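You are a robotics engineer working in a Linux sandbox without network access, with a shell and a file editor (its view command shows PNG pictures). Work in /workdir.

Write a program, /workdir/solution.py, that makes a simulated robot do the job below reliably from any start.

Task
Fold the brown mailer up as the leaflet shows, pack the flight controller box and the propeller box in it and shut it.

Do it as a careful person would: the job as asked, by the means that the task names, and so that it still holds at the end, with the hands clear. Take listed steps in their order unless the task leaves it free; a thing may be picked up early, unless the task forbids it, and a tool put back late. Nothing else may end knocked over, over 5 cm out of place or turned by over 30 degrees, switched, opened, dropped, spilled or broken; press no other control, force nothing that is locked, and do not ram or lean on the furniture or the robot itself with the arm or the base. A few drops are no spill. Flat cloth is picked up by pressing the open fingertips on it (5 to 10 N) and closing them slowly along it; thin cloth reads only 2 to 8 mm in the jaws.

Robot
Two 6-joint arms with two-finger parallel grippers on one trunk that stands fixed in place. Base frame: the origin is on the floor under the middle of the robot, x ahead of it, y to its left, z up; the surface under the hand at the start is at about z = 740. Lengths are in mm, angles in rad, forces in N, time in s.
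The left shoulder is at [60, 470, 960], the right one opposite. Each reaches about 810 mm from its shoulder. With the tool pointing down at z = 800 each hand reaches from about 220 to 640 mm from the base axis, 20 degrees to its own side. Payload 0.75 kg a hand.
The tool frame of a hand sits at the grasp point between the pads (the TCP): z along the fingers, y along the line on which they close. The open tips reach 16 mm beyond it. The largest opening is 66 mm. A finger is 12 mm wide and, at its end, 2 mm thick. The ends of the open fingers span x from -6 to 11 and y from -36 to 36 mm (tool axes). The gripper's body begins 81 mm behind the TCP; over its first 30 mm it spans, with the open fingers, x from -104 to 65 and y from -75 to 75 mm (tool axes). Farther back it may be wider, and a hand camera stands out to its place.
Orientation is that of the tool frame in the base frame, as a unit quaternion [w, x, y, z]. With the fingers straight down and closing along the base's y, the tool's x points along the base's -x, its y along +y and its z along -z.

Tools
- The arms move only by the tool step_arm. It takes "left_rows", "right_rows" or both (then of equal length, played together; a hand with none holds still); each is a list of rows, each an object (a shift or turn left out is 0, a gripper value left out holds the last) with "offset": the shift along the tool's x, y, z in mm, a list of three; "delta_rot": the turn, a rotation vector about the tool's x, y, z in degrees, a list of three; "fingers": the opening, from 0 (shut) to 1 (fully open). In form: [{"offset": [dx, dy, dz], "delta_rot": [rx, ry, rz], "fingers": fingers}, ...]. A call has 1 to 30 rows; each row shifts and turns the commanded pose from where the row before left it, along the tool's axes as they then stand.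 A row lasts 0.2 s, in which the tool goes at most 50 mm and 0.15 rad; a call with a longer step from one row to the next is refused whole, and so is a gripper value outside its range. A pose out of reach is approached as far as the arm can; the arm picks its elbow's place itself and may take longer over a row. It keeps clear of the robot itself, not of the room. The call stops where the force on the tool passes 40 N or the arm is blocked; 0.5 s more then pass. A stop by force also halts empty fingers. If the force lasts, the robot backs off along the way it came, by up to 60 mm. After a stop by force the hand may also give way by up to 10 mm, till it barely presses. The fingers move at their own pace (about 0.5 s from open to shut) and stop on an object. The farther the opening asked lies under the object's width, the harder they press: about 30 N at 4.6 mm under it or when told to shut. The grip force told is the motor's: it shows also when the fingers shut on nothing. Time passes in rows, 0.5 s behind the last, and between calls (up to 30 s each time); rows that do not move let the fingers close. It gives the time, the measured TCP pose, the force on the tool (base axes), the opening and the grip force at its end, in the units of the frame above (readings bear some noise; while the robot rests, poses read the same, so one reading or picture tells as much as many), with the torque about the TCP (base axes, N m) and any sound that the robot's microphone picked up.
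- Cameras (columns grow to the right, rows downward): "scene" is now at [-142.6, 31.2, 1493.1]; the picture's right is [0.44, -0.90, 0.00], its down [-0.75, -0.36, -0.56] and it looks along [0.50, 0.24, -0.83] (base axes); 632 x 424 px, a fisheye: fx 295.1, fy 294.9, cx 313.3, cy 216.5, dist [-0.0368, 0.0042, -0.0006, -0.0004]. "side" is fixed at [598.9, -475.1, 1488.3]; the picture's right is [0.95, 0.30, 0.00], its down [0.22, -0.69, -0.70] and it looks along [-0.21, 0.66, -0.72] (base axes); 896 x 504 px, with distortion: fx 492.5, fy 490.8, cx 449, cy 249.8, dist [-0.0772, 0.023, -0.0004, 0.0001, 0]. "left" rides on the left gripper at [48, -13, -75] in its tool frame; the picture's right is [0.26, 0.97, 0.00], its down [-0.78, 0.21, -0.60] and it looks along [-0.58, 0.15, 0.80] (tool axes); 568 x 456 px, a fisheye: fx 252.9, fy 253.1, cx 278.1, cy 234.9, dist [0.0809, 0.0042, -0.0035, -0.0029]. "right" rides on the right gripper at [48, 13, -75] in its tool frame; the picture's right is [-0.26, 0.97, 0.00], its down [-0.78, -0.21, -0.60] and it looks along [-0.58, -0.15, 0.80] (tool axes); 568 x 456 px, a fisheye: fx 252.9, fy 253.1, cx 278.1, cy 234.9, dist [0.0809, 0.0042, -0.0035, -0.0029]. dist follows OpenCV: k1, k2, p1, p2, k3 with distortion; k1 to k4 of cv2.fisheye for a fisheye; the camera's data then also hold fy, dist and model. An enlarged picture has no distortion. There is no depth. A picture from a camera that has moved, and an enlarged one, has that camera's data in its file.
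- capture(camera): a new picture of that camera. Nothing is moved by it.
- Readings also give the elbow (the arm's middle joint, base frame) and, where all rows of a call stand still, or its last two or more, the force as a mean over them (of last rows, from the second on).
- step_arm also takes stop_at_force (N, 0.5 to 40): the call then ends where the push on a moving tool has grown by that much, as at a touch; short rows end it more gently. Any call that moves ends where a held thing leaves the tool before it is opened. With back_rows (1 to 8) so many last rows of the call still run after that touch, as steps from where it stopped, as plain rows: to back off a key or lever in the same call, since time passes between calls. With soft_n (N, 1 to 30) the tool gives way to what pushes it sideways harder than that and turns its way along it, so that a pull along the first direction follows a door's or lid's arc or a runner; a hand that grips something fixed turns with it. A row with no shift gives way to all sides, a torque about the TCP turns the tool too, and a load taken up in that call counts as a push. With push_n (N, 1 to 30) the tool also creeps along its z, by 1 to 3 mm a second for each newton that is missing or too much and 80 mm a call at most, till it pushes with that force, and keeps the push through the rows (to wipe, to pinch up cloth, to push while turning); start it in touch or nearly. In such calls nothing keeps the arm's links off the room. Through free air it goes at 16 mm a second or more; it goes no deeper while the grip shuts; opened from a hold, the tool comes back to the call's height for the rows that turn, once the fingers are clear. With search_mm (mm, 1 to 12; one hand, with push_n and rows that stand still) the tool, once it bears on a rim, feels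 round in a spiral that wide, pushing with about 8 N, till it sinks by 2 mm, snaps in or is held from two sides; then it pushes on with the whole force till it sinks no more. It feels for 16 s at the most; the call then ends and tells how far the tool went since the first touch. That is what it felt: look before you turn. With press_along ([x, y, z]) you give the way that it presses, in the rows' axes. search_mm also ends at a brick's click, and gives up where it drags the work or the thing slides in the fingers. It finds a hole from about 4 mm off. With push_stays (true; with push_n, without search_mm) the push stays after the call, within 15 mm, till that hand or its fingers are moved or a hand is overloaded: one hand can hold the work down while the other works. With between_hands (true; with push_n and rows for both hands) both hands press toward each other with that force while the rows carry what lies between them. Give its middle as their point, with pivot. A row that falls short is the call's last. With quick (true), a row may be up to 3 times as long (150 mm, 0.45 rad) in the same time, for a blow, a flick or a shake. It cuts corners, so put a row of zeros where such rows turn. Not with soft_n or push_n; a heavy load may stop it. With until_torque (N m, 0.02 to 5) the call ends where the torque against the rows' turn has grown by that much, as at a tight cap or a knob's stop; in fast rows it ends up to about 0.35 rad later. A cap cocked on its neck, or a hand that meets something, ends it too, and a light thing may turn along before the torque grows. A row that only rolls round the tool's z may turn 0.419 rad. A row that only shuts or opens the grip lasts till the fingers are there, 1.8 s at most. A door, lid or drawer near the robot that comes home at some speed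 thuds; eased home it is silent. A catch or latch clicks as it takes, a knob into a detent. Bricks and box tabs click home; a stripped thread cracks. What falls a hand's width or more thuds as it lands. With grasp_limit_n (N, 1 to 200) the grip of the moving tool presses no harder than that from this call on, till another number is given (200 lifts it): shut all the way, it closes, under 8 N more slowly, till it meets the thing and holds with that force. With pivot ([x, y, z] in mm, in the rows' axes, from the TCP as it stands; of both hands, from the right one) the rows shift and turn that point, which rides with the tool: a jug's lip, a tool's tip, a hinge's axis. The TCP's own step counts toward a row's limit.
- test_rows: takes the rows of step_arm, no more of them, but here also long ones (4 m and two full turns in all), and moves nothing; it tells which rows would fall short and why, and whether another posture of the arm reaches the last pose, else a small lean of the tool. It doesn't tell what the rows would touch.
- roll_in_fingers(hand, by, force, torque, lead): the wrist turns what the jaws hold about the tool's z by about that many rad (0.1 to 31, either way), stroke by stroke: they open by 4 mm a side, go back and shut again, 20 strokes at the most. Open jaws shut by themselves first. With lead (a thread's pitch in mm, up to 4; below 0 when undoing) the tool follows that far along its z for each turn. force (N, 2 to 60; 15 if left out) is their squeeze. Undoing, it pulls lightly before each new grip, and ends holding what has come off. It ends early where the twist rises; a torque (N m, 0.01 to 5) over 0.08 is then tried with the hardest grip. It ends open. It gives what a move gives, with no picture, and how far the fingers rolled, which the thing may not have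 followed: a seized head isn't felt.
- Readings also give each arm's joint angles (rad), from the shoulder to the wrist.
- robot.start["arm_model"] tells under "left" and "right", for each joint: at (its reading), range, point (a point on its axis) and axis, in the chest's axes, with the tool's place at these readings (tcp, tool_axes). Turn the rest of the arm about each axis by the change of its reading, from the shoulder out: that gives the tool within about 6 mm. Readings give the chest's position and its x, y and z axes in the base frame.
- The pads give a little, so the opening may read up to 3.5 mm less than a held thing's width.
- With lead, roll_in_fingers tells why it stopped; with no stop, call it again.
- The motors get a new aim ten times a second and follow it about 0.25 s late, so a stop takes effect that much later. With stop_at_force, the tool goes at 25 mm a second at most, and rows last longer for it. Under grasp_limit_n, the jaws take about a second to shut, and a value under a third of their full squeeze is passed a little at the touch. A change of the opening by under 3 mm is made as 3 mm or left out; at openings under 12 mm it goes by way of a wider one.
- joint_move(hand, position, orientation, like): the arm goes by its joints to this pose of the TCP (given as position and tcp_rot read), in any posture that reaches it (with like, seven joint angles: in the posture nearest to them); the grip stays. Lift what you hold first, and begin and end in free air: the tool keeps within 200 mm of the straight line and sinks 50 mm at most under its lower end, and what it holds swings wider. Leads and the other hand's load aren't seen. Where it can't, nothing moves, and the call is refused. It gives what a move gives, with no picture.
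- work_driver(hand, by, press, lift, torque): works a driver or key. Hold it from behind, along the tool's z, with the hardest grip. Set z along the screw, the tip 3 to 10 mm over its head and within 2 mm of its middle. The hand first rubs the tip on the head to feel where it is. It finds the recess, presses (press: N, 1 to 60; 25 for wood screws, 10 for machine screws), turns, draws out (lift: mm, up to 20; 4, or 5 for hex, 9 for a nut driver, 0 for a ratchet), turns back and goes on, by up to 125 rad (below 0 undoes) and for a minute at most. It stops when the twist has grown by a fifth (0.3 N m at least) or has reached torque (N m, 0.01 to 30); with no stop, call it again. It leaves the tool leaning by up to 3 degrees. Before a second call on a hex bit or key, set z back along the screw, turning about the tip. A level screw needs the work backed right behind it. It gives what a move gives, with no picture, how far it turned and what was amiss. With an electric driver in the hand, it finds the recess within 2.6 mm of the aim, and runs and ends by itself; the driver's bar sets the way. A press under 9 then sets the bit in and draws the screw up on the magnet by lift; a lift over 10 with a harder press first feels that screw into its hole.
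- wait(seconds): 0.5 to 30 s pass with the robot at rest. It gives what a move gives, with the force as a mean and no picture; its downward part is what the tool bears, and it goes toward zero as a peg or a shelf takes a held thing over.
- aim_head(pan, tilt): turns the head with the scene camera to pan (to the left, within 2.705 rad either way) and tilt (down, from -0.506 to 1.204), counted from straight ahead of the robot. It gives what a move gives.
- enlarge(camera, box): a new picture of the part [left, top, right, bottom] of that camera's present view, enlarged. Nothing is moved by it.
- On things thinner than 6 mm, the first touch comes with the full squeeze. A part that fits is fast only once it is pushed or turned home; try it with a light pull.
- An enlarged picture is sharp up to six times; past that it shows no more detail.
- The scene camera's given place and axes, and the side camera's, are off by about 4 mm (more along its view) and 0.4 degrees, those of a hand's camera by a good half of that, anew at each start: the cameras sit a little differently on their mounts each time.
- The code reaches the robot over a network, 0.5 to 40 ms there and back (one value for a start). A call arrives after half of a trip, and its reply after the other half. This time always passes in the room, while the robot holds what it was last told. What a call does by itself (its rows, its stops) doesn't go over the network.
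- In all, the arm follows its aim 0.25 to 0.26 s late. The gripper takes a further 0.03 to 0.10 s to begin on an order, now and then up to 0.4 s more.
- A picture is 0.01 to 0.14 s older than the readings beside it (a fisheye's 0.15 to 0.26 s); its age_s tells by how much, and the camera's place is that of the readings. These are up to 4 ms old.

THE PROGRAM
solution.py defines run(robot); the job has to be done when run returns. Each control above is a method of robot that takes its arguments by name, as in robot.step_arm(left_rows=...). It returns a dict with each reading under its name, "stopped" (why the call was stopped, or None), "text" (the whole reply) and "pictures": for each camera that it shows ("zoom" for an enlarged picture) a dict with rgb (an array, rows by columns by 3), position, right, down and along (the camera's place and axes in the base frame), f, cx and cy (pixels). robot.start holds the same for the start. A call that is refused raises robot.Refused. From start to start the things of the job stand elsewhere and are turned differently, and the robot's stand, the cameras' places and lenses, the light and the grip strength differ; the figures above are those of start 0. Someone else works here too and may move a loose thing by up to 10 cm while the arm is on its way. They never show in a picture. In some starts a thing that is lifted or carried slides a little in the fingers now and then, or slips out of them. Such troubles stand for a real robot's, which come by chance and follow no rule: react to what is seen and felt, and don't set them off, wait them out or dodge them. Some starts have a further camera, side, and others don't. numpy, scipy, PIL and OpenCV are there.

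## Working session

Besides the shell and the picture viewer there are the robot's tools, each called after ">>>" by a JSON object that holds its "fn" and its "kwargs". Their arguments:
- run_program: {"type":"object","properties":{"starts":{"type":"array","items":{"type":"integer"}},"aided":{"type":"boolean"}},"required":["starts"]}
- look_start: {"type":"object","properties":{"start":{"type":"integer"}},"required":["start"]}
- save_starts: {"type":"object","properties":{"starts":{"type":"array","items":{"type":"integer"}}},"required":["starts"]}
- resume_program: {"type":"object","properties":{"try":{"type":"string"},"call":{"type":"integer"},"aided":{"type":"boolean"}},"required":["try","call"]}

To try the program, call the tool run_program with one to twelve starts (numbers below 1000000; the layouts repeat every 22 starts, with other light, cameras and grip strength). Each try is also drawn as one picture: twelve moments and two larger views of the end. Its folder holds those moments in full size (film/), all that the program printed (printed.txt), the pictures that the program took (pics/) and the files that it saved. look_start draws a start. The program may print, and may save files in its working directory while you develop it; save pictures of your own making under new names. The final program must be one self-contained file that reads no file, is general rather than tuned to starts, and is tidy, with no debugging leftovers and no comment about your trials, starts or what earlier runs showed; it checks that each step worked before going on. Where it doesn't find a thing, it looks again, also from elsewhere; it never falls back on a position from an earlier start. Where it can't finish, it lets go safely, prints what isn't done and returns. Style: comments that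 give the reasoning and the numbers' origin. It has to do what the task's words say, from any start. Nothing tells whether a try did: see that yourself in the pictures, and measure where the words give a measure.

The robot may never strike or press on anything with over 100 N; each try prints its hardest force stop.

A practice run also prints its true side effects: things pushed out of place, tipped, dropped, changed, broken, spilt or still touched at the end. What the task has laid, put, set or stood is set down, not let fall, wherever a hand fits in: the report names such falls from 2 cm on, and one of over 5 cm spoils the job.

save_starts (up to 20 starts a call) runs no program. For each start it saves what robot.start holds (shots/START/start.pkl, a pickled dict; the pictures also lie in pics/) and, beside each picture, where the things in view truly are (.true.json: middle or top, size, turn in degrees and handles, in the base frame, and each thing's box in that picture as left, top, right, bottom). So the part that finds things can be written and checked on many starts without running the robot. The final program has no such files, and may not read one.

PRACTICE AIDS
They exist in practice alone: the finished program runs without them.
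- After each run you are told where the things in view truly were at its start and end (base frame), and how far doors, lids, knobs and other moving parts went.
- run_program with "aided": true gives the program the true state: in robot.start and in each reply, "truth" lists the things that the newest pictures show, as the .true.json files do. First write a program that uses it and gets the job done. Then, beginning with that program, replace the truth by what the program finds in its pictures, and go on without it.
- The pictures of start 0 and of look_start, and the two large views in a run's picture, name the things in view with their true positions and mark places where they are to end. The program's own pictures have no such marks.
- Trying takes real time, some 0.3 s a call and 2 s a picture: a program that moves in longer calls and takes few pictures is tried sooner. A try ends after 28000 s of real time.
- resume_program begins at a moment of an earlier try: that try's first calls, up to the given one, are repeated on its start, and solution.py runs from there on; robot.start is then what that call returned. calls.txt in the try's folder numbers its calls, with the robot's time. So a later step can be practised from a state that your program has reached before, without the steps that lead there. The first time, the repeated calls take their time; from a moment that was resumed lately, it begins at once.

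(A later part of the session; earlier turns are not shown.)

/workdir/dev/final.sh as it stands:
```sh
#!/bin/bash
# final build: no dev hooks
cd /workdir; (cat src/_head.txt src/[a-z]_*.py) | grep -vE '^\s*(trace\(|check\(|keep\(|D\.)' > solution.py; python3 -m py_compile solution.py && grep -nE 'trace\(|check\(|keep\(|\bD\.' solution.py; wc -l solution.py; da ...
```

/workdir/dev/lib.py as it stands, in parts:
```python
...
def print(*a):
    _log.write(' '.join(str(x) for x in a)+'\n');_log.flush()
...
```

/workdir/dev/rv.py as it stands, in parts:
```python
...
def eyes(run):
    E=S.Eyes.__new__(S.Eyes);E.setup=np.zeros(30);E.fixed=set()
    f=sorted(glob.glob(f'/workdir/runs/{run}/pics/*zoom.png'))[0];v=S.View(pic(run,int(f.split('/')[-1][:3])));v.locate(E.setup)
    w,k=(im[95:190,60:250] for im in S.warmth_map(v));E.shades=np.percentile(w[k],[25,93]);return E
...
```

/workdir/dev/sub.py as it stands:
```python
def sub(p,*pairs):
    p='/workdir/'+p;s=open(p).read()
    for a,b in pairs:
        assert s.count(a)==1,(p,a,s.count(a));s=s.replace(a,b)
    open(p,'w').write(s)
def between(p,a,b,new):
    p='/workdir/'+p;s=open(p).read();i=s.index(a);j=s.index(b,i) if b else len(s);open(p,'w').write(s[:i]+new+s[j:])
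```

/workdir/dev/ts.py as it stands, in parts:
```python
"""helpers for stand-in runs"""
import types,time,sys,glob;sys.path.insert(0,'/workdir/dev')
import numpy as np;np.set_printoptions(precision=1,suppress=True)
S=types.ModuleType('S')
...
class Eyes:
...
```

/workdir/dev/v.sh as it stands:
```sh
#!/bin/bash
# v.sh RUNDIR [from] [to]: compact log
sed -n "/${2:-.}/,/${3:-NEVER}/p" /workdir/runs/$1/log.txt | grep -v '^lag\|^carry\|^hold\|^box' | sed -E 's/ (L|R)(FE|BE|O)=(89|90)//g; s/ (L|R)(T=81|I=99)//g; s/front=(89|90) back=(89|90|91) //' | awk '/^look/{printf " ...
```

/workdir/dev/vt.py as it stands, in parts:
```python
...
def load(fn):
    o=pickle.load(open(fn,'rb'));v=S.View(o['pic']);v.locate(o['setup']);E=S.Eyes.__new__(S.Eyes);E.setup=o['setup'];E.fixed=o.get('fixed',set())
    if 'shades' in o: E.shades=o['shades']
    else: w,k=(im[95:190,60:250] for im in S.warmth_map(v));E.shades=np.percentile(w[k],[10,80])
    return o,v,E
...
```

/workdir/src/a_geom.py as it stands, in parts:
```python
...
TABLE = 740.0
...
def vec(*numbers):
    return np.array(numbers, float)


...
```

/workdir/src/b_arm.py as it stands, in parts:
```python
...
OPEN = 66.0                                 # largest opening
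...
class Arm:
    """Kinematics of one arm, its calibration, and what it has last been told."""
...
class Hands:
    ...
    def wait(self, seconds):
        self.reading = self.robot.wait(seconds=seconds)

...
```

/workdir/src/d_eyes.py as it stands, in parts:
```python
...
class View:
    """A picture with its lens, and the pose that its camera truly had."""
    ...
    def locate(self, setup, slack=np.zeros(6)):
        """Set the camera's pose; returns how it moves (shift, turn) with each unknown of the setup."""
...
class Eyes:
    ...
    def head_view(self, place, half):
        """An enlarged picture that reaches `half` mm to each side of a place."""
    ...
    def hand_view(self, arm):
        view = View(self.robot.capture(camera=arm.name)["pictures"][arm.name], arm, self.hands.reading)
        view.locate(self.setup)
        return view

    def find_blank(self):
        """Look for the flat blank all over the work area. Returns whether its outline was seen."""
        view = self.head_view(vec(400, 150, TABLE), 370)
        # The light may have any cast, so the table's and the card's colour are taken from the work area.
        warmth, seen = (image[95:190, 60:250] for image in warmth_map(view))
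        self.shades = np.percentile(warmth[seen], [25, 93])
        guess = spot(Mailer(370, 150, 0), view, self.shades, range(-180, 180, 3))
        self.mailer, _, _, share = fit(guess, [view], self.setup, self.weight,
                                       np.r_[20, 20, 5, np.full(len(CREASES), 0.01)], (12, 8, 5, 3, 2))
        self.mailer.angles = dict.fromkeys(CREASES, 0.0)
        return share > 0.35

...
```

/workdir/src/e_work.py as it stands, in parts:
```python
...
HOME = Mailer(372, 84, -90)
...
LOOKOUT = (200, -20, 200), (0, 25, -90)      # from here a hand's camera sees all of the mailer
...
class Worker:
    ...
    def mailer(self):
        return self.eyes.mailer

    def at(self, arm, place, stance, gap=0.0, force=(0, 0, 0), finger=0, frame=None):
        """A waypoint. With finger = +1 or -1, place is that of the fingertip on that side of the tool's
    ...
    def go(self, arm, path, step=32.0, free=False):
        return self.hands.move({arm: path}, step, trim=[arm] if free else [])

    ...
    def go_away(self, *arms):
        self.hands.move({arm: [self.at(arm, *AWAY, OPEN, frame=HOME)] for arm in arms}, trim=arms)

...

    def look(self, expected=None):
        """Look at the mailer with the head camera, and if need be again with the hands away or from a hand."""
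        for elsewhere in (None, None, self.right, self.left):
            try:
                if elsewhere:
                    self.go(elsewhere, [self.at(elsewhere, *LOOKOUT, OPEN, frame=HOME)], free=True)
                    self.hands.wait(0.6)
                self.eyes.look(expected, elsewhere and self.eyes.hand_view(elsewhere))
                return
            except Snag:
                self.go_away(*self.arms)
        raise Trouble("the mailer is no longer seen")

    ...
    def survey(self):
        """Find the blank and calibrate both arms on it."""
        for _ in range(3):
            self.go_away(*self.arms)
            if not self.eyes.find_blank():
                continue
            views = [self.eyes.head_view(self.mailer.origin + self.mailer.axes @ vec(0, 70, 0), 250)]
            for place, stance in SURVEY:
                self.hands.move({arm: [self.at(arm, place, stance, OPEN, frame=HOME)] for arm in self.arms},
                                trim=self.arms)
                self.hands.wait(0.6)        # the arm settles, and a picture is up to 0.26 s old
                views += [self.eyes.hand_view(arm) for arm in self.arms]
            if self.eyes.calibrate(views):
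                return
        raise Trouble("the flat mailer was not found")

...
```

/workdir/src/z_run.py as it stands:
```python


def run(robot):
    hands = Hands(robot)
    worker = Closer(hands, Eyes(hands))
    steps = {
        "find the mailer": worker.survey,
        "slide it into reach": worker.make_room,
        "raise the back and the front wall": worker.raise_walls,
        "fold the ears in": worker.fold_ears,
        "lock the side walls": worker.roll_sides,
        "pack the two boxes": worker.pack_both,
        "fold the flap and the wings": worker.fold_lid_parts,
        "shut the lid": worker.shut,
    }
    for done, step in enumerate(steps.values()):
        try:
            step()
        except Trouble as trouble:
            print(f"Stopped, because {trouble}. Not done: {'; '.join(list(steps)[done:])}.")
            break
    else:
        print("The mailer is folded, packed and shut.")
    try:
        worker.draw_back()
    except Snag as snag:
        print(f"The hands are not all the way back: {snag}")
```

```bash
cd /workdir; for d in runs/056_start*; do echo -n "$(basename $d): "; grep -a '^\[rest\]' $d/log.txt | grep -oE "(back|LBE|RBE)=-?[0-9]+" | tr '\n' ' '; sed -n '/-- raising the front/,/-- folding the right ears/p' $d/log.txt | grep -a -E "^\[158\]|STOP" | sed -E 's/^\[158\].* y(-[0-9.]+) .*front=([0-9]+).*\| l (\[[^]]*\]) e(\[[^]]*\]) F(\[[^]]*\]).*\| r (\[[^]]*\]) e\[[^]]*\] F(\[[^]]*\]).*/{\1 \2 F\5 r\6 F\7}/' | tr '\n' ' '; grep -ac -e '-- folding the' $d/log.txt; done | tr -s ' ' | cut -c1-200; dev/v.sh 056_start13 'folding the right ears' NEVER 230; dev/v.sh 056_start13 'propeller box' 'lifting' 200 | head -20; grep -a -B6 -A3 SNAG runs/056_start13/log.txt | cut -c1-200 | head -30
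```

```text
056_start10: LBE=-28 RBE=-36 LBE=-33 RBE=-42 {-91.0 151 F[ -1 -12 19] r[39 31 3] F[-5 6 20]} 2
056_start100: LBE=-29 RBE=-40 LBE=-34 RBE=-43 {-94.0 150 F[ 7 -12 24] r[42 35 0] F[-5 5 22]} 2
056_start101: LBE=-33 LBE=-34 RBE=-43 {-92.0 150 F[ -1 -12 19] r[39 31 1] F[-4 4 21]} 3
056_start102: LBE=-31 RBE=-43 {-93.0 150 F[ 6 -12 22] r[42 34 1] F[-6 5 23]} 2
056_start104: LBE=-31 RBE=-42 LBE=-34 RBE=-43 {-93.0 150 F[ 0 -11 19] r[39 31 1] F[-2 2 21]} 3
056_start106: LBE=-32 RBE=-40 LBE=-34 RBE=-43 {-92.0 150 F[ 5 -10 19] r[40 35 3] F[-0 2 24]} 3
056_start107: LBE=-32 RBE=-42 LBE=-33 RBE=-42 {-96.0 150 F[ 9 -12 24] r[42 33 2] F[-5 5 22]} 3
056_start109: LBE=-31 RBE=-40 LBE=-34 RBE=-43 {-95.0 150 F[ 10 -12 24] r[42 33 1] F[-4 4 23]} 2
056_start111: LBE=-32 RBE=-41 LBE=-32 RBE=-44 {-91.0 149 F[-1 -8 15] r[39 37 3] F[-4 4 22]} 3
056_start13: LBE=-29 RBE=-38 LBE=-34 RBE=-43 {-93.0 151 F[-1 -9 17] r[41 33 1] F[-7 5 23]} 2
056_start31: LBE=-33 RBE=-42 LBE=-33 RBE=-43 {-93.0 150 F[ 5 -14 23] r[43 35 1] F[-1 4 21]} 2
056_start42: LBE=-26 RBE=-34 LBE=-34 RBE=-43 {-95.0 150 F[-0 -8 16] r[41 34 3] F[-4 4 21]} 2
-- folding the right ears in
align [-3.6 -3.1  0. ] 3.43
look 0.59 [375.9  83.3] -90.89 front=88 back=87 lid=-32 LFE=-18 LW=-8 RFE=-23  || true M[375.0, 79.0] -91.0 
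align [-3.9  0.7  0. ] 0.89
look 0.62 [376.   83.1] -90.92 front=70 back=81 lid=-32 LFE=-17 LW=-8 RFE=95 RBE=84  || true M[374.0, 79.0] -91.0 LFE=-17 LW=-9
-- folding the left ears in
align [-4.   0.9  0. ] 0.92
[stand] M[375.0, 80.0, 743.0] y-90.0 t1 back=92 lid=-20 LW=11 RFE=94 RBE=80  | l [ 74 85 107] e[-2 3 1] F[-0 7 -2] g0 | r [142 -3  2] e[ 0 0 -0] F[-0 0 22] g0
look 0.67 [375.   82.1] -90.72 front=88 back=93 lid=-30 LFE=100 LBE=93 RFE=95 RBE=80  || true M[374.0, 78.0] -90.0 RBE=80
== stage fold_ears call 247 t550 real 933
-- propeller box False 0
look 0.85 [374.   83.7] -91.39   || true M[373.0, 80.0] -91.0 
pick [-0.6  0.4 16.7] 14 185.0
SNAG a finger has come down on top of the propeller box
[snag] M[373.0, 80.0, 742.0] y-91.0 t0   | l [299 -46 17] e[ 0 -1 11] F[ 5 -6 32] g65
-- propeller box False 1
look 0.84 [374.   83.7] -91.41   || true M[373.0, 80.0] -91.0 
pick [-0.5  0.4  5.2] 14 364.0
down [-2.1 -0.5  5.9] 38.6
-- propeller box False 2
-- flight controller box False 0
== stage make_room call 95 t163 real 253
-- lifting the back wall
-- propeller box False 0
box prop 0.91 [337. 383. 740.] 185
look 0.85 [374.   83.7] -91.39  
      true M[373.0, 80.0] -91.0 
box prop 0.96 [336. 383. 740.] 185
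pick [-0.6  0.4 16.7] 14 185.0
SNAG a finger has come down on top of the propeller box
[snag] M[373.0, 80.0, 742.0] y-91.0 t0   | l [299 -46 17] e[ 0 -1 11] F[ 5 -6 32] g65
-- propeller box False 1
box prop 0.93 [386. 343. 740.] 184
```

```bash
cd /workdir && for s in 101 104 106 107 111; do echo "== $s"; dev/v.sh 056_start$s 'folding the right ears' NEVER 200 | grep -v '^align\|stand\]\|== stage'; done; for d in runs/054_start* runs/052_start*; do echo -n "$(grep -ac -e '-- folding the right ears' $d/log.txt)/$(grep -ac -e '-- folding the left ears' $d/log.txt) "; done
```

```text
== 101
-- folding the right ears in
look 0.65 [371.2  85.5] -92.45 front=75 back=81 lid=-32 LFE=-16 RFE=94 RBE=72  || true M[369.0, 80.0] -92.0 LFE=-16
-- folding the right ears in
look 0.61 [369.5  87.1] -92.19 front=75 back=80 lid=-31 LFE=-16 RFE=94 RBE=99  || true M[368.0, 83.0] -92.0 LFE=-16
-- folding the left ears in
look 0.68 [369.4  83.4] -92.71 front=88 back=93 lid=-29 LFE=96 LBE=94 LW=3 RFE=94 RBE=95  || true M[369.0, 79.0] -93.0 LW=3 RFE=94 RBE=98
== 104
-- folding the right ears in
look 0.61 [366.9  83.4] -92.81 front=70 back=81 lid=-31 LFE=-13 LW=7 RFE=94 RBE=71  || true M[366.0, 85.0] -92.0 LFE=-12 LBE=-35 LW=4
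-- folding the right ears in
look 0.61 [365.7  87.1] -92.17 front=70 back=81 lid=-31 LFE=-13 LW=8 RFE=93 RBE=94  || true M[365.0, 88.0] -92.0 LFE=-12 LBE=-36 LW=4
-- folding the left ears in
look 0.72 [362.7  83.7] -91.94 front=88 back=94 lid=-30 LFE=95 LBE=97 LW=8 RFE=94 RBE=95  || true M[364.0, 85.0] -92.0 LBE=93 LW=8 RFE=94
== 106
-- folding the right ears in
look 0.61 [376.7  80.8] -91.17 front=88 back=87 lid=-30 LFE=-16 RFE=-22  || true M[373.0, 83.0] -91.0 
look 0.6 [377.6  83. ] -91.36 front=70 back=80 lid=-30 LFE=-16 RFE=94 RBE=71  || true M[371.0, 85.0] -91.0 LFE=-16
-- folding the right ears in
look 0.63 [378.3  86.2] -90.16 front=70 back=80 lid=-30 LFE=-16 RFE=94 RBE=94  || true M[372.0, 88.0] -90.0 LFE=-16 LBE=-35
-- folding the left ears in
look 0.72 [376.   84.4] -90.42 front=89 back=93 lid=-29 LFE=94 LBE=94 LW=5 RFE=94 RBE=92  || true M[372.0, 87.0] -90.0 LW=3 RFE=94 RBE=98
== 107
-- folding the right ears in
look 0.58 [372.2  82.5] -92.31 front=88 back=87 lid=-30 LFE=-13 LW=-9 RFE=-21  || true M[365.0, 81.0] -93.0 
look 0.64 [370.9  84. ] -92.48 front=70 back=80 lid=-30 LFE=-13 LW=-8 RFE=95 RBE=70  || true M[363.0, 83.0] -93.0 LFE=-12 LW=-10
-- folding the right ears in
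look 0.64 [373.   84.8] -91.81 front=70 back=80 lid=-29 LFE=-13 LW=-8 RFE=95 RBE=93  || true M[365.0, 84.0] -92.0 LFE=-12 LW=-10
-- folding the left ears in
look 0.72 [371.3  83.5] -91.84 front=88 back=93 lid=-29 LFE=95 LBE=95 RFE=94 RBE=94  || true M[364.0, 82.0] -92.0 LBE=93 RFE=95 RBE=97
== 111
-- folding the right ears in
look 0.58 [376.3  92. ] -91.59 front=69 back=80 lid=-30 LFE=-15 LW=-4 RFE=93 RBE=73  || true M[371.0, 93.0] -91.0 LFE=-14 LBE=-34 LW=-5 RBE=71
-- folding the right ears in
look 0.59 [375.6  90.9] -91.48 front=70 back=80 lid=-30 LFE=-14 LW=-3 RFE=94 RBE=71  || true M[371.0, 92.0] -91.0 LFE=-14
look 0.58 [376.6  93. ] -91.08 front=69 back=80 lid=-30 LFE=-15 LW=-3 RFE=94 RBE=94  || true M[372.0, 94.0] -91.0 LFE=-14 LBE=-34 LW=-5
-- folding the left ears in
look 0.6 [376.5  92.2] -90.89 front=70 back=80 lid=-30 LFE=-14 LW=-3 RFE=94 RBE=94  || true M[372.0, 94.0] -91.0 LFE=-14
look 0.63 [376.9  89.9] -91.01 front=70 back=80 lid=-29 LFE=-14 LW=-3 RFE=94 RBE=94  || true M[372.0, 91.0] -91.0 LFE=-14
look 0.64 [375.2  86. ] -91.18 front=87 back=93 lid=-29 LFE=95 LBE=96 RFE=94 RBE=94  || true M[371.0, 87.0] -91.0 LFE=95 RFE=94 RBE=97
1/1 2/1 2/1 1/1 1/1 1/1 2/1 2/1 1/1 2/1 2/1 2/1 1/1 0/0 1/1 1/3 2/1 2/1 1/1 2/1 2/1 2/1 1/1 2/1 
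```

```bash
cd /workdir && cat > /tmp/e2.py <<'EOF'
import sys; sys.path.insert(0,'/workdir/dev')
from sub import sub
sub('src/e_work.py',
 ('''    def look(self, expected=None):
        """Look at the mailer with the head camera, and if need be again with the hands away or from a hand."""
        for elsewhere in (None, None, self.right, self.left):
            try:
                if elsewhere:
                    self.go(elsewhere, [self.at(elsewhere, *LOOKOUT, OPEN, frame=HOME)], free=True)
                    self.hands.wait(0.6)
                self.eyes.look(expected, elsewhere and self.eyes.hand_view(elsewhere))
                return
''','''    def view_from(self, arm):
        self.go(arm, [self.at(arm, *LOOKOUT, OPEN, frame=HOME)], free=True)
        self.hands.wait(0.6)
        return self.eyes.hand_view(arm)

    def look(self, expected=None):
        """Look at the mailer with the head camera, and if need be again with the hands away or from a hand."""
        for elsewhere in (None, None, self.right, self.left):
            try:
                return self.eyes.look(expected, elsewhere and self.view_from(elsewhere))
'''),
 ('''        """Find the blank and calibrate both arms on it."""
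        for _ in range(3):
            self.go_away(*self.arms)
            if not self.eyes.find_blank():
''','''        """Find the blank, if need be with a hand's camera, and calibrate both arms on it."""
        for elsewhere in (None, None, self.right, self.left):
            self.go_away(*self.arms)
            if not self.eyes.find_blank(elsewhere and self.view_from(elsewhere)):
'''))
sub('src/d_eyes.py',
 ('''    def find_blank(self):''','''    def find_blank(self, view=None):'''),
 ('''        view = self.head_view(vec(400, 150, TABLE), 370)
''','''        view = view or self.head_view(vec(400, 150, TABLE), 370)
'''))
sub('src/z_run.py',('except Trouble as trouble:','except (Trouble, robot.Refused) as trouble:'))
EOF
python3 /tmp/e2.py; cat dev/ts.py | head -40; ls shots | tr '\n' ' '
```

```text
"""helpers for stand-in runs"""
import types,time,sys,glob;sys.path.insert(0,'/workdir/dev')
import numpy as np;np.set_printoptions(precision=1,suppress=True)
S=types.ModuleType('S')
for fn in sorted(glob.glob('/workdir/src/[a-y]_*.py')): exec(compile(open(fn).read(),fn,'exec'),S.__dict__)
from sim import Sim
S.ab=lambda n:''.join(w[0] for w in n.split()).upper() if ' ' in n else n
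class Eyes:
    def __init__(s,r): s.r=r;s.look()
    def look(s,*a,**k): s.mailer=s.r.mailer();return s.mailer
    hand_view=head_view=lambda *a:None
    look_at_blank=look
    def fix(s,a): pass
def setup(views=((-60,35),),quiet=False,**kw):
    r=Sim(S,**kw);H=S.Hands(r);F=[c for c in S.__dict__.values() if isinstance(c,type) and issubclass(c,S.Worker)][-1](H,Eyes(r))
    def check(tag):
        r.report(tag)
        for v in views: r.view=v;r.snap(tag)
    S.check=check;S.trace=(lambda *a:None) if quiet else (lambda *a:print('   ',*a))
    return r,H,F
def attempt(r,*steps,cols=4):
    t=time.time()
    try:
        for s in steps: s()
    except Exception as e:
        import traceback;traceback.print_exc(limit=-3);S.check('ERR')
    r.save(cols=cols);print('real',round(time.time()-t,1),'calls',r.ncall)
0 1 10 11 12 13 14 15 16 17 18 19 2 20 21 22 23 3 4 5 6 7 8 9 
```

```bash
cd /workdir/dev && cat > v5.py <<'EOF'
from ts import S,np
import pickle,json,types
S.trace=lambda *a:None
for n in range(0,22,2):
    st=pickle.load(open(f'/workdir/shots/{n}/start.pkl','rb'))
    T=None
    import glob
    for f in glob.glob(f'/workdir/shots/{n}/pics/*scene*.true.json'):
        t=json.load(open(f));t=t['things'] if isinstance(t,dict) else t
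        T=[x for x in t if x['name']=='brown mailer']
    out=f'{n} true {T[0]["centre"][:2]} {T[0]["yaw"]}' if T else str(n)
    for h in('right','left'):
        a=S.Arm(h,st);v=S.View(st['pictures'][h],a,st);v.locate(np.zeros(30))
        E=S.Eyes.__new__(S.Eyes);E.setup,E.weight=np.zeros(30),np.diag(S.SETUP_SPREAD**-2.)
        try:
            ok=E.find_blank(v);out+=f' | {h} {ok} {E.mailer.origin[:2].round()} {E.mailer.heading:.0f}'
        except Exception as e: out+=f' | {h} {e!r}'
    print(out)
EOF
timeout 500 python3 v5.py
```

```text
0 true [330.0, 68.0] -88.0 | right True [339.  64.] -90 | left True [338.  67.] -84
2 true [376.0, 186.0] -94.0 | right True [372. 187.] -95 | left True [377. 185.] -92
4 true [362.0, 172.0] -64.0 | right True [359. 171.] -63 | left True [358. 170.] -67
6 true [368.0, 106.0] -114.0 | right True [366. 111.] -111 | left True [398. 104.] -109
8 true [355.0, 134.0] -79.0 | right True [344. 138.] -75 | left True [360. 133.] -79
10 true [332.0, 104.0] -94.0 | right True [339. 102.] -97 | left True [338. 101.] -93
12 true [391.0, 174.0] -132.0 | right True [398. 167.] -135 | left True [400. 174.] -132
14 true [329.0, 149.0] -62.0 | right True [328. 148.] -62 | left True [330. 149.] -61
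16 true [372.0, 79.0] -61.0 | right True [370.  79.] -61 | left True [389.  75.] -58
18 true [399.0, 131.0] -45.0 | right True [404. 132.] -45 | left True [394. 128.] -49
20 true [407.0, 248.0] -168.0 | right True [402. 252.] -167 | left True [399. 247.] -169
```

```bash
cd /workdir && dev/final.sh && cp solution.py bak/final_b.py && cp -r src bak/src_final_b && python3 -m pyflakes solution.py 2>&1 | head; awk 'length>130' solution.py | wc -l
```

```text
1699 solution.py
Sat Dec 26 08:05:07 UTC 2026
python3.13: No module named pyflakes
4
```

>>> {"fn": "run_program", "kwargs": {"starts": [200,201,202,203,204,205,206,207,208,209,210,211]}}

```text
start 200: the program ran to its end; ended at 811 s after 380 calls; force stops 0; side effects: none; picture: runs/057_start200/film.png
truly, at the start (base frame, mm): brown mailer middle [376.0, 186.0, 741.0], turned -94.0 degrees; flight controller box middle [406.0, -139.0, 749.0], turned 172.0 degrees; brown mailer inside top [380.0, 186.0, 743.0], turned -94.0 degrees; propeller box middle [543.0, 394.0, 749.0], turned -69.0 degrees; brown mailer left front ear middle [298.0, 308.0, 741.0], turned to -0.0 degrees (shut 90.0, open 0.0); brown mailer left wall top middle [388.0, 346.0, 741.0], turned to 0.0 degrees (shut 90.0, open 0.0); brown mailer left inner wall middle [391.0, 380.0, 741.0], turned to 0.0 degrees (shut 90.0, open 0.0); brown mailer left outer wall middle [385.0, 311.0, 741.0], turned to -0.0 degrees (shut 90.0, open 0.0); brown mailer right front ear middle [280.0, 79.0, 741.0], turned to -0.0 degrees (shut 90.0, open 0.0); brown mailer right inner wall middle [361.0, -7.0, 741.0], turned to 0.0 degrees (shut 90.0, open 0.0); brown mailer right wall top middle [363.0, 27.0, 741.0], turned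 to 0.0 degrees (shut 90.0, open 0.0); brown mailer left back ear middle [471.0, 294.0, 741.0], turned to 0.0 degrees (shut 90.0, open 0.0); brown mailer front wall middle [288.0, 193.0, 741.0], turned to 0.0 degrees (shut 90.0, open 0.0); brown mailer right outer wall middle [366.0, 62.0, 741.0], turned to -0.0 degrees (shut 90.0, open 0.0); brown mailer right back ear middle [453.0, 65.0, 741.0], turned to 0.0 degrees (shut 90.0, open 0.0); brown mailer back wall middle [464.0, 180.0, 741.0], turned to -0.0 degrees (shut 90.0, open 0.0)
truly, at the end (base frame, mm): brown mailer middle [379.0, 66.0, 741.0], turned -90.0 degrees; flight controller box middle [490.0, -111.0, 749.0], turned 180.0 degrees; brown mailer inside top [383.0, 66.0, 743.0], turned -90.0 degrees; propeller box middle [401.0, 505.0, 749.0], turned -125.0 degrees; small red pack middle [298.0, -295.0, 749.0], turned -87.0 degrees; small white pack middle [298.0, -347.0, 749.0], turned -94.0 degrees; small blue pack middle [378.0, -295.0, 749.0], turned -92.0 degrees; small red pack middle [378.0, -347.0, 749.0], turned -93.0 degrees; small blue pack middle [298.0, -243.0, 749.0], turned -88.0 degrees; small white pack middle [378.0, -243.0, 749.0], turned -86.0 degrees; pack caddy middle [501.0, -295.0, 745.0], turned -90.0 degrees; brown mailer right lid wing middle [460.0, -40.0, 854.0], turned to 0.2 degrees (shut 90.0, open 0.0); brown mailer right wall top middle [379.0, -24.0, 805.0], turned to 80.8 degrees (shut 90.0, open 0.0); brown mailer right outer wall middle [379.0, -28.0, 773.0], turned to 89.6 degrees (shut 90.0, open 0.0); brown mailer right front ear middle [347.0, -24.0, 772.0], turned to 89.5 degrees (shut 90.0, open 0.0); brown mailer left lid wing middle [460.0, 171.0, 854.0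], turned to 3.2 degrees (shut 90.0, open 0.0)
truly, parts that move: brown mailer left front ear turns from 90 (shut) to 0 (open) degrees: -0 at the start, -36.5 to 172 on the way, 89.5 at the end; brown mailer left wall top turns from 90 (shut) to 0 (open) degrees: 0 at the start, 0 to 92.5 on the way, 79.8 at the end; brown mailer left inner wall turns from 90 (shut) to 0 (open) degrees: 0 at the start, -0.1 to 110.5 on the way, 99.4 at the end; brown mailer left outer wall turns from 90 (shut) to 0 (open) degrees: -0 at the start, -2.6 to 90.5 on the way, 89.6 at the end; brown mailer right front ear turns from 90 (shut) to 0 (open) degrees: -0 at the start, -36.3 to 172 on the way, 89.5 at the end; brown mailer right inner wall turns from 90 (shut) to 0 (open) degrees: 0 at the start, 0 to 109.3 on the way, 98.5 at the end; brown mailer right wall top turns from 90 (shut) to 0 (open) degrees: 0 at the start, -0.2 to 98.8 on the way, 80.8 at the end; brown mailer left back ear turns from 90 (shut) to 0 (open) degrees: 0 at the start, -72.9 to 170.4 on the way, 89.5 at the end
moving the flight controller box: the flight controller box is not in the fingers
moving the flight controller box: there is no room to grasp the flight controller box
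moving the flight controller box: there is no room to grasp the flight controller box
moving the flight controller box: there is no room to grasp the flight controller box
moving the flight controller box: there is no room to grasp the flight controller box
moving the flight controller box: there is no room to grasp the flight controller box
moving the flight controller box: there is no room to grasp the flight controller box
Stopped, because the flight controller box could not be moved. Not done: pack the two boxes; fold the flap and the wings; shut the lid.

start 201: the program ran to its end; ended at 1023 s after 456 calls; force stops 0; side effects: none; picture: runs/057_start201/film.png
truly, at the start (base frame, mm): brown mailer middle [392.0, 135.0, 741.0], turned -87.0 degrees; flight controller box middle [451.0, -175.0, 749.0], turned -166.0 degrees; brown mailer inside top [396.0, 135.0, 743.0], turned -87.0 degrees; propeller box middle [396.0, 494.0, 749.0], turned 2.0 degrees; brown mailer right wall top middle [399.0, -25.0, 741.0], turned to 0.0 degrees (shut 90.0, open 0.0); brown mailer right front ear middle [311.0, 16.0, 741.0], turned to -0.0 degrees (shut 90.0, open 0.0); brown mailer right outer wall middle [398.0, 10.0, 741.0], turned to -0.0 degrees (shut 90.0, open 0.0); brown mailer right inner wall middle [401.0, -59.0, 741.0], turned to 0.0 degrees (shut 90.0, open 0.0); brown mailer right back ear middle [484.0, 24.0, 741.0], turned to 0.0 degrees (shut 90.0, open 0.0); brown mailer front wall middle [304.0, 131.0, 741.0], turned to 0.0 degrees (shut 90.0, open 0.0); brown mailer left inner wall middle [384.0, 329.0, 741.0], turned to 0.0 degrees (shut 90.0, open 0.0); brown mailer left wall top middle [385.0, 295.0, 741.0],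 turned to 0.0 degrees (shut 90.0, open 0.0); brown mailer left back ear middle [474.0, 254.0, 741.0], turned to 0.0 degrees (shut 90.0, open 0.0); brown mailer back wall middle [480.0, 139.0, 741.0], turned to -0.0 degrees (shut 90.0, open 0.0); brown mailer left outer wall middle [387.0, 260.0, 741.0], turned to -0.0 degrees (shut 90.0, open 0.0); small white pack middle [378.0, -243.0, 749.0], turned -86.0 degrees
truly, at the end (base frame, mm): brown mailer middle [374.0, 69.0, 741.0], turned -91.0 degrees; flight controller box middle [375.0, 40.0, 752.0], turned 179.0 degrees; brown mailer inside top [378.0, 69.0, 743.0], turned -91.0 degrees; propeller box middle [379.0, 103.0, 752.0], turned 179.0 degrees; small red pack middle [298.0, -295.0, 749.0], turned -87.0 degrees; small white pack middle [298.0, -347.0, 749.0], turned -94.0 degrees; small blue pack middle [378.0, -295.0, 749.0], turned -92.0 degrees; small red pack middle [378.0, -347.0, 749.0], turned -93.0 degrees; small blue pack middle [298.0, -243.0, 749.0], turned -88.0 degrees; small white pack middle [378.0, -243.0, 749.0], turned -86.0 degrees; pack caddy middle [501.0, -295.0, 745.0], turned -90.0 degrees; brown mailer right wall top middle [372.0, -21.0, 805.0], turned to 80.7 degrees (shut 90.0, open 0.0); brown mailer right outer wall middle [372.0, -24.0, 773.0], turned to 89.6 degrees (shut 90.0, open 0.0); brown mailer right front ear middle [340.0, -20.0, 772.0], turned to 89.5 degrees (shut 90.0, open 0.0); brown mailer right inner wall middle [372.0, -17.0, 775.0], turned to 98.6 degrees (shut 90.0, open 0.0); brown mailer right lid wing middle [373.0, -11.0, 779.0], turned to 95.3 degrees (shut 90.0, open 0.0)
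truly, parts that move: brown mailer right wall top turns from 90 (shut) to 0 (open) degrees: 0 at the start, 0 to 98.9 on the way, 80.7 at the end; brown mailer right front ear turns from 90 (shut) to 0 (open) degrees: -0 at the start, -40.9 to 172 on the way, 89.5 at the end; brown mailer right outer wall turns from 90 (shut) to 0 (open) degrees: -0 at the start, -0.1 to 90.5 on the way, 89.6 at the end; brown mailer right inner wall turns from 90 (shut) to 0 (open) degrees: 0 at the start, -0.1 to 104.4 on the way, 98.6 at the end; brown mailer right back ear turns from 90 (shut) to 0 (open) degrees: 0 at the start, -71.2 to 172 on the way, 89.5 at the end; brown mailer front wall turns from 90 (shut) to 0 (open) degrees: 0 at the start, 0 to 150 on the way, 89.2 at the end; brown mailer left inner wall turns from 90 (shut) to 0 (open) degrees: 0 at the start, -0.1 to 109.7 on the way, 97.6 at the end; brown mailer left wall top turns from 90 (shut) to 0 (open) degrees: 0 at the start, 0 to 98.9 on the way, 81.7 at the end
The mailer is folded, packed and shut.

start 202: the program ran to its end; ended at 1010 s after 446 calls; force stops 0; side effects: none; picture: runs/057_start202/film.png
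truly, at the start (base frame, mm): brown mailer middle [362.0, 172.0, 741.0], turned -64.0 degrees; flight controller box middle [419.0, -143.0, 749.0], turned 70.0 degrees; brown mailer inside top [365.0, 173.0, 743.0], turned -64.0 degrees; propeller box middle [406.0, 508.0, 749.0], turned -49.0 degrees; brown mailer right front ear middle [333.0, 31.0, 741.0], turned to -0.0 degrees (shut 90.0, open 0.0); brown mailer right wall top middle [431.0, 28.0, 741.0], turned to 0.0 degrees (shut 90.0, open 0.0); brown mailer right inner wall middle [446.0, -3.0, 741.0], turned to 0.0 degrees (shut 90.0, open 0.0); brown mailer right outer wall middle [416.0, 59.0, 741.0], turned to -0.0 degrees (shut 90.0, open 0.0); brown mailer front wall middle [283.0, 134.0, 741.0], turned to 0.0 degrees (shut 90.0, open 0.0); brown mailer right back ear middle [490.0, 106.0, 741.0], turned to 0.0 degrees (shut 90.0, open 0.0); small white pack middle [378.0, -243.0, 749.0], turned -86.0 degrees; small blue pack middle [298.0, -243.0, 749.0], turned -88.0 degrees; brown mailer back wall middle [441.0, 210.0, 741.0], turned to -0.0 degrees (shut 90.0, open 0.0); brown mailer left inner wall middle [278.0, 347.0, 741.0], turned to 0.0 degrees (shut 90.0, open 0.0); brown mailer left wall top middle [293.0, 316.0, 741.0], turned to 0.0 degrees (shut 90.0, open 0.0); brown mailer left back ear middle [390.0, 313.0, 741.0], turned to 0.0 degrees (shut 90.0, open 0.0)
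truly, at the end (base frame, mm): brown mailer middle [374.0, 73.0, 741.0], turned -92.0 degrees; flight controller box middle [376.0, 44.0, 752.0], turned -1.0 degrees; brown mailer inside top [378.0, 72.0, 743.0], turned -92.0 degrees; propeller box middle [376.0, 110.0, 752.0], turned 178.0 degrees; small red pack middle [298.0, -295.0, 749.0], turned -87.0 degrees; small white pack middle [298.0, -347.0, 749.0], turned -94.0 degrees; small blue pack middle [378.0, -295.0, 749.0], turned -92.0 degrees; small red pack middle [378.0, -347.0, 749.0], turned -93.0 degrees; small blue pack middle [298.0, -243.0, 749.0], turned -88.0 degrees; small white pack middle [378.0, -243.0, 749.0], turned -86.0 degrees; pack caddy middle [501.0, -295.0, 745.0], turned -90.0 degrees; brown mailer right wall top middle [372.0, -18.0, 805.0], turned to 81.7 degrees (shut 90.0, open 0.0); brown mailer right outer wall middle [372.0, -21.0, 773.0], turned to 89.6 degrees (shut 90.0, open 0.0); brown mailer right front ear middle [340.0, -17.0, 772.0], turned to 89.5 degrees (shut 90.0, open 0.0); brown mailer right inner wall middle [372.0, -14.0, 775.0], turned to 97.6 degrees (shut 90.0, open 0.0); brown mailer left wall top middle [377.0, 163.0, 805.0], turned to 79.8 degrees (shut 90.0, open 0.0)
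truly, parts that move: brown mailer right front ear turns from 90 (shut) to 0 (open) degrees: -0 at the start, -38.8 to 172 on the way, 89.5 at the end; brown mailer right wall top turns from 90 (shut) to 0 (open) degrees: 0 at the start, -0.3 to 98.8 on the way, 81.7 at the end; brown mailer right inner wall turns from 90 (shut) to 0 (open) degrees: 0 at the start, 0 to 107.5 on the way, 97.6 at the end; brown mailer right outer wall turns from 90 (shut) to 0 (open) degrees: -0 at the start, -0.1 to 90.5 on the way, 89.6 at the end; brown mailer front wall turns from 90 (shut) to 0 (open) degrees: 0 at the start, 0 to 149.6 on the way, 89.2 at the end; brown mailer right back ear turns from 90 (shut) to 0 (open) degrees: 0 at the start, -72.8 to 172 on the way, 89.5 at the end; brown mailer back wall turns from 90 (shut) to 0 (open) degrees: -0 at the start, -0.1 to 159.4 on the way, 91.2 at the end; brown mailer left inner wall turns from 90 (shut) to 0 (open) degrees: 0 at the start, 0 to 108.8 on the way, 99.4 at the end
The mailer is folded, packed and shut.

start 203: the program ran to its end; ended at 1064 s after 468 calls; force stops 0; side effects: none; picture: runs/057_start203/film.png
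truly, at the start (base frame, mm): brown mailer middle [362.0, 214.0, 741.0], turned -67.0 degrees; flight controller box middle [316.0, -116.0, 749.0], turned 43.0 degrees; brown mailer inside top [365.0, 216.0, 743.0], turned -67.0 degrees; propeller box middle [320.0, 500.0, 749.0], turned -87.0 degrees; brown mailer right front ear middle [327.0, 74.0, 741.0], turned to -0.0 degrees (shut 90.0, open 0.0); brown mailer right wall top middle [424.0, 67.0, 741.0], turned to 0.0 degrees (shut 90.0, open 0.0); brown mailer right outer wall middle [411.0, 99.0, 741.0], turned to -0.0 degrees (shut 90.0, open 0.0); brown mailer right inner wall middle [438.0, 35.0, 741.0], turned to 0.0 degrees (shut 90.0, open 0.0); brown mailer front wall middle [281.0, 180.0, 741.0], turned to 0.0 degrees (shut 90.0, open 0.0); small blue pack middle [298.0, -193.0, 749.0], turned -88.0 degrees; brown mailer left inner wall middle [286.0, 393.0, 741.0], turned to 0.0 degrees (shut 90.0, open 0.0); brown mailer left wall top middle [299.0, 361.0, 741.0], turned to 0.0 degrees (shut 90.0, open 0.0); small white pack middle [378.0, -193.0, 749.0], turned -86.0 degrees; brown mailer left back ear middle [396.0, 354.0, 741.0], turned to 0.0 degrees (shut 90.0, open 0.0); brown mailer left outer wall middle [313.0, 329.0, 741.0], turned to -0.0 degrees (shut 90.0, open 0.0); brown mailer right back ear middle [486.0, 142.0, 741.0], turned to 0.0 degrees (shut 90.0, open 0.0)
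truly, at the end (base frame, mm): brown mailer middle [374.0, 72.0, 741.0], turned -93.0 degrees; flight controller box middle [372.0, 43.0, 752.0], turned -4.0 degrees; brown mailer inside top [378.0, 71.0, 743.0], turned -93.0 degrees; propeller box middle [378.0, 109.0, 752.0], turned 175.0 degrees; small white pack middle [298.0, -297.0, 749.0], turned -94.0 degrees; small red pack middle [378.0, -297.0, 749.0], turned -93.0 degrees; small red pack middle [298.0, -245.0, 749.0], turned -87.0 degrees; small blue pack middle [378.0, -245.0, 749.0], turned -92.0 degrees; small blue pack middle [298.0, -193.0, 749.0], turned -88.0 degrees; small white pack middle [378.0, -193.0, 749.0], turned -86.0 degrees; pack caddy middle [501.0, -245.0, 745.0], turned -90.0 degrees; brown mailer right wall top middle [369.0, -18.0, 805.0], turned to 81.2 degrees (shut 90.0, open 0.0); brown mailer right outer wall middle [369.0, -22.0, 773.0], turned to 89.6 degrees (shut 90.0, open 0.0); brown mailer right front ear middle [337.0, -16.0, 772.0], turned to 89.5 degrees (shut 90.0, open 0.0); brown mailer right inner wall middle [369.0, -15.0, 775.0], turned to 98.1 degrees (shut 90.0, open 0.0); brown mailer right lid wing middle [370.0, -8.0, 779.0], turned to 95.0 degrees (shut 90.0, open 0.0)
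truly, parts that move: brown mailer right front ear turns from 90 (shut) to 0 (open) degrees: -0 at the start, -41.3 to 172 on the way, 89.5 at the end; brown mailer right wall top turns from 90 (shut) to 0 (open) degrees: 0 at the start, -0.3 to 98.8 on the way, 81.2 at the end; brown mailer right outer wall turns from 90 (shut) to 0 (open) degrees: -0 at the start, -0.1 to 90.5 on the way, 89.6 at the end; brown mailer right inner wall turns from 90 (shut) to 0 (open) degrees: 0 at the start, -0.1 to 107.7 on the way, 98.1 at the end; brown mailer front wall turns from 90 (shut) to 0 (open) degrees: 0 at the start, 0 to 150.1 on the way, 89.2 at the end; brown mailer left inner wall turns from 90 (shut) to 0 (open) degrees: 0 at the start, -0.1 to 108.6 on the way, 98.9 at the end; brown mailer left wall top turns from 90 (shut) to 0 (open) degrees: 0 at the start, 0 to 86.7 on the way, 80.4 at the end; brown mailer left back ear turns from 90 (shut) to 0 (open) degrees: 0 at the start, -74.9 to 171.6 on the way, 89.5 at the end
The mailer is folded, packed and shut.

start 204: the program ran to its end; ended at 1103 s after 511 calls; force stops 0; side effects: none; picture: runs/057_start204/film.png
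truly, at the start (base frame, mm): brown mailer middle [367.0, 106.0, 741.0], turned -114.0 degrees; flight controller box middle [422.0, -150.0, 749.0], turned 59.0 degrees; brown mailer inside top [371.0, 104.0, 743.0], turned -114.0 degrees; propeller box middle [417.0, 437.0, 749.0], turned -55.0 degrees; brown mailer left inner wall middle [446.0, 283.0, 741.0], turned to -0.0 degrees (shut 90.0, open 0.0); brown mailer left wall top middle [432.0, 252.0, 741.0], turned to -0.0 degrees (shut 90.0, open 0.0); brown mailer left outer wall middle [418.0, 220.0, 741.0], turned to -0.0 degrees (shut 90.0, open 0.0); brown mailer left front ear middle [335.0, 246.0, 742.0], turned to -0.0 degrees (shut 90.0, open 0.0); brown mailer left back ear middle [493.0, 176.0, 742.0], turned to 0.0 degrees (shut 90.0, open 0.0); brown mailer right wall top middle [303.0, -41.0, 742.0], turned to -0.0 degrees (shut 90.0, open 0.0); brown mailer right inner wall middle [289.0, -72.0, 742.0], turned to -0.0 degrees (shut 90.0, open 0.0); brown mailer right outer wall middle [317.0, -9.0, 742.0], turned to -0.0 degrees (shut 90.0, open 0.0); brown mailer right front ear middle [242.0, 36.0, 742.0], turned to -0.0 degrees (shut 90.0, open 0.0); brown mailer right back ear middle [400.0, -34.0, 741.0], turned to 0.0 degrees (shut 90.0, open 0.0); brown mailer front wall middle [287.0, 141.0, 742.0], turned to 0.0 degrees (shut 90.0, open 0.0); brown mailer left lid wing middle [570.0, 131.0, 742.0], turned to 0.0 degrees (shut 90.0, open 0.0)
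truly, at the end (base frame, mm): brown mailer middle [364.0, 90.0, 741.0], turned -92.0 degrees; flight controller box middle [561.0, -129.0, 749.0], turned -1.0 degrees; brown mailer inside top [368.0, 90.0, 743.0], turned -92.0 degrees; propeller box middle [395.0, 501.0, 749.0], turned -126.0 degrees; small red pack middle [328.0, -347.0, 749.0], turned -93.0 degrees; small blue pack middle [328.0, -295.0, 749.0], turned -92.0 degrees; small white pack middle [248.0, -347.0, 749.0], turned -94.0 degrees; small red pack middle [248.0, -295.0, 749.0], turned -87.0 degrees; small white pack middle [328.0, -243.0, 749.0], turned -86.0 degrees; small blue pack middle [248.0, -243.0, 749.0], turned -88.0 degrees; pack caddy middle [451.0, -295.0, 745.0], turned -90.0 degrees; brown mailer left wall top middle [368.0, 222.0, 794.0], turned to 42.9 degrees (shut 90.0, open 0.0); brown mailer right inner wall middle [358.0, -104.0, 742.0], turned to -0.2 degrees (shut 90.0, open 0.0); brown mailer left inner wall middle [367.0, 192.0, 807.0], turned to 68.8 degrees (shut 90.0, open 0.0); brown mailer left lid wing middle [458.0, 193.0, 851.0], turned to 2.8 degrees (shut 90.0, open 0.0); brown mailer right wall top middle [359.0, -69.0, 742.0], turned to 0.2 degrees (shut 90.0, open 0.0)
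truly, parts that move: brown mailer left inner wall turns from 90 (shut) to 0 (open) degrees: -0 at the start, -0 to 115.4 on the way, 68.8 at the end; brown mailer left wall top turns from 90 (shut) to 0 (open) degrees: -0 at the start, -0.5 to 79.9 on the way, 42.9 at the end; brown mailer left outer wall turns from 90 (shut) to 0 (open) degrees: -0 at the start, -1.6 to 90.5 on the way, 51.5 at the end; brown mailer left front ear turns from 90 (shut) to 0 (open) degrees: -0 at the start, -37 to 172 on the way, 89.2 at the end; brown mailer left back ear turns from 90 (shut) to 0 (open) degrees: 0 at the start, -74.4 to 172 on the way, 89.2 at the end; brown mailer right wall top turns from 90 (shut) to 0 (open) degrees: -0 at the start, -0 to 0.9 on the way, 0.2 at the end; brown mailer right inner wall turns from 90 (shut) to 0 (open) degrees: -0 at the start, -0.2 to -0 on the way, -0.2 at the end; brown mailer right outer wall turns from 90 (shut) to 0 (open) degrees: -0 at the start, -0.1 to 1 on the way, 0.2 at the end
locking the left side wall: the tabs did not click
locking the left side wall: the tabs did not click
locking the left side wall: the tabs did not click
locking the left side wall: the tabs did not click
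locking the left side wall: the tabs did not click
Stopped, because locking the left side wall did not work in 5 tries. Not done: lock the side walls; pack the two boxes; fold the flap and the wings; shut the lid.

start 205: the program ran to its end; ended at 1002 s after 443 calls; force stops 0; side effects: none; picture: runs/057_start205/film.png
truly, at the start (base frame, mm): brown mailer middle [339.0, 153.0, 741.0], turned -92.0 degrees; flight controller box middle [507.0, -133.0, 749.0], turned 0.0 degrees; brown mailer inside top [343.0, 153.0, 743.0], turned -92.0 degrees; propeller box middle [360.0, 479.0, 749.0], turned 1.0 degrees; brown mailer right inner wall middle [331.0, -41.0, 741.0], turned to 0.0 degrees (shut 90.0, open 0.0); brown mailer right wall top middle [333.0, -7.0, 741.0], turned to 0.0 degrees (shut 90.0, open 0.0); brown mailer left inner wall middle [347.0, 347.0, 741.0], turned to 0.0 degrees (shut 90.0, open 0.0); brown mailer right outer wall middle [334.0, 28.0, 741.0], turned to -0.0 degrees (shut 90.0, open 0.0); brown mailer left wall top middle [346.0, 313.0, 741.0], turned to 0.0 degrees (shut 90.0, open 0.0); brown mailer left outer wall middle [344.0, 278.0, 741.0], turned to -0.0 degrees (shut 90.0, open 0.0); brown mailer right back ear middle [421.0, 35.0, 741.0], turned to 0.0 degrees (shut 90.0, open 0.0); brown mailer left back ear middle [431.0, 264.0, 741.0], turned to 0.0 degrees (shut 90.0, open 0.0); brown mailer right front ear middle [248.0, 42.0, 741.0], turned to -0.0 degrees (shut 90.0, open 0.0); brown mailer left front ear middle [257.0, 272.0, 741.0], turned to -0.0 degrees (shut 90.0, open 0.0); brown mailer right lid wing middle [510.0, 41.0, 741.0], turned to 0.0 degrees (shut 90.0, open 0.0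); brown mailer left lid wing middle [518.0, 251.0, 741.0], turned to 0.0 degrees (shut 90.0, open 0.0)
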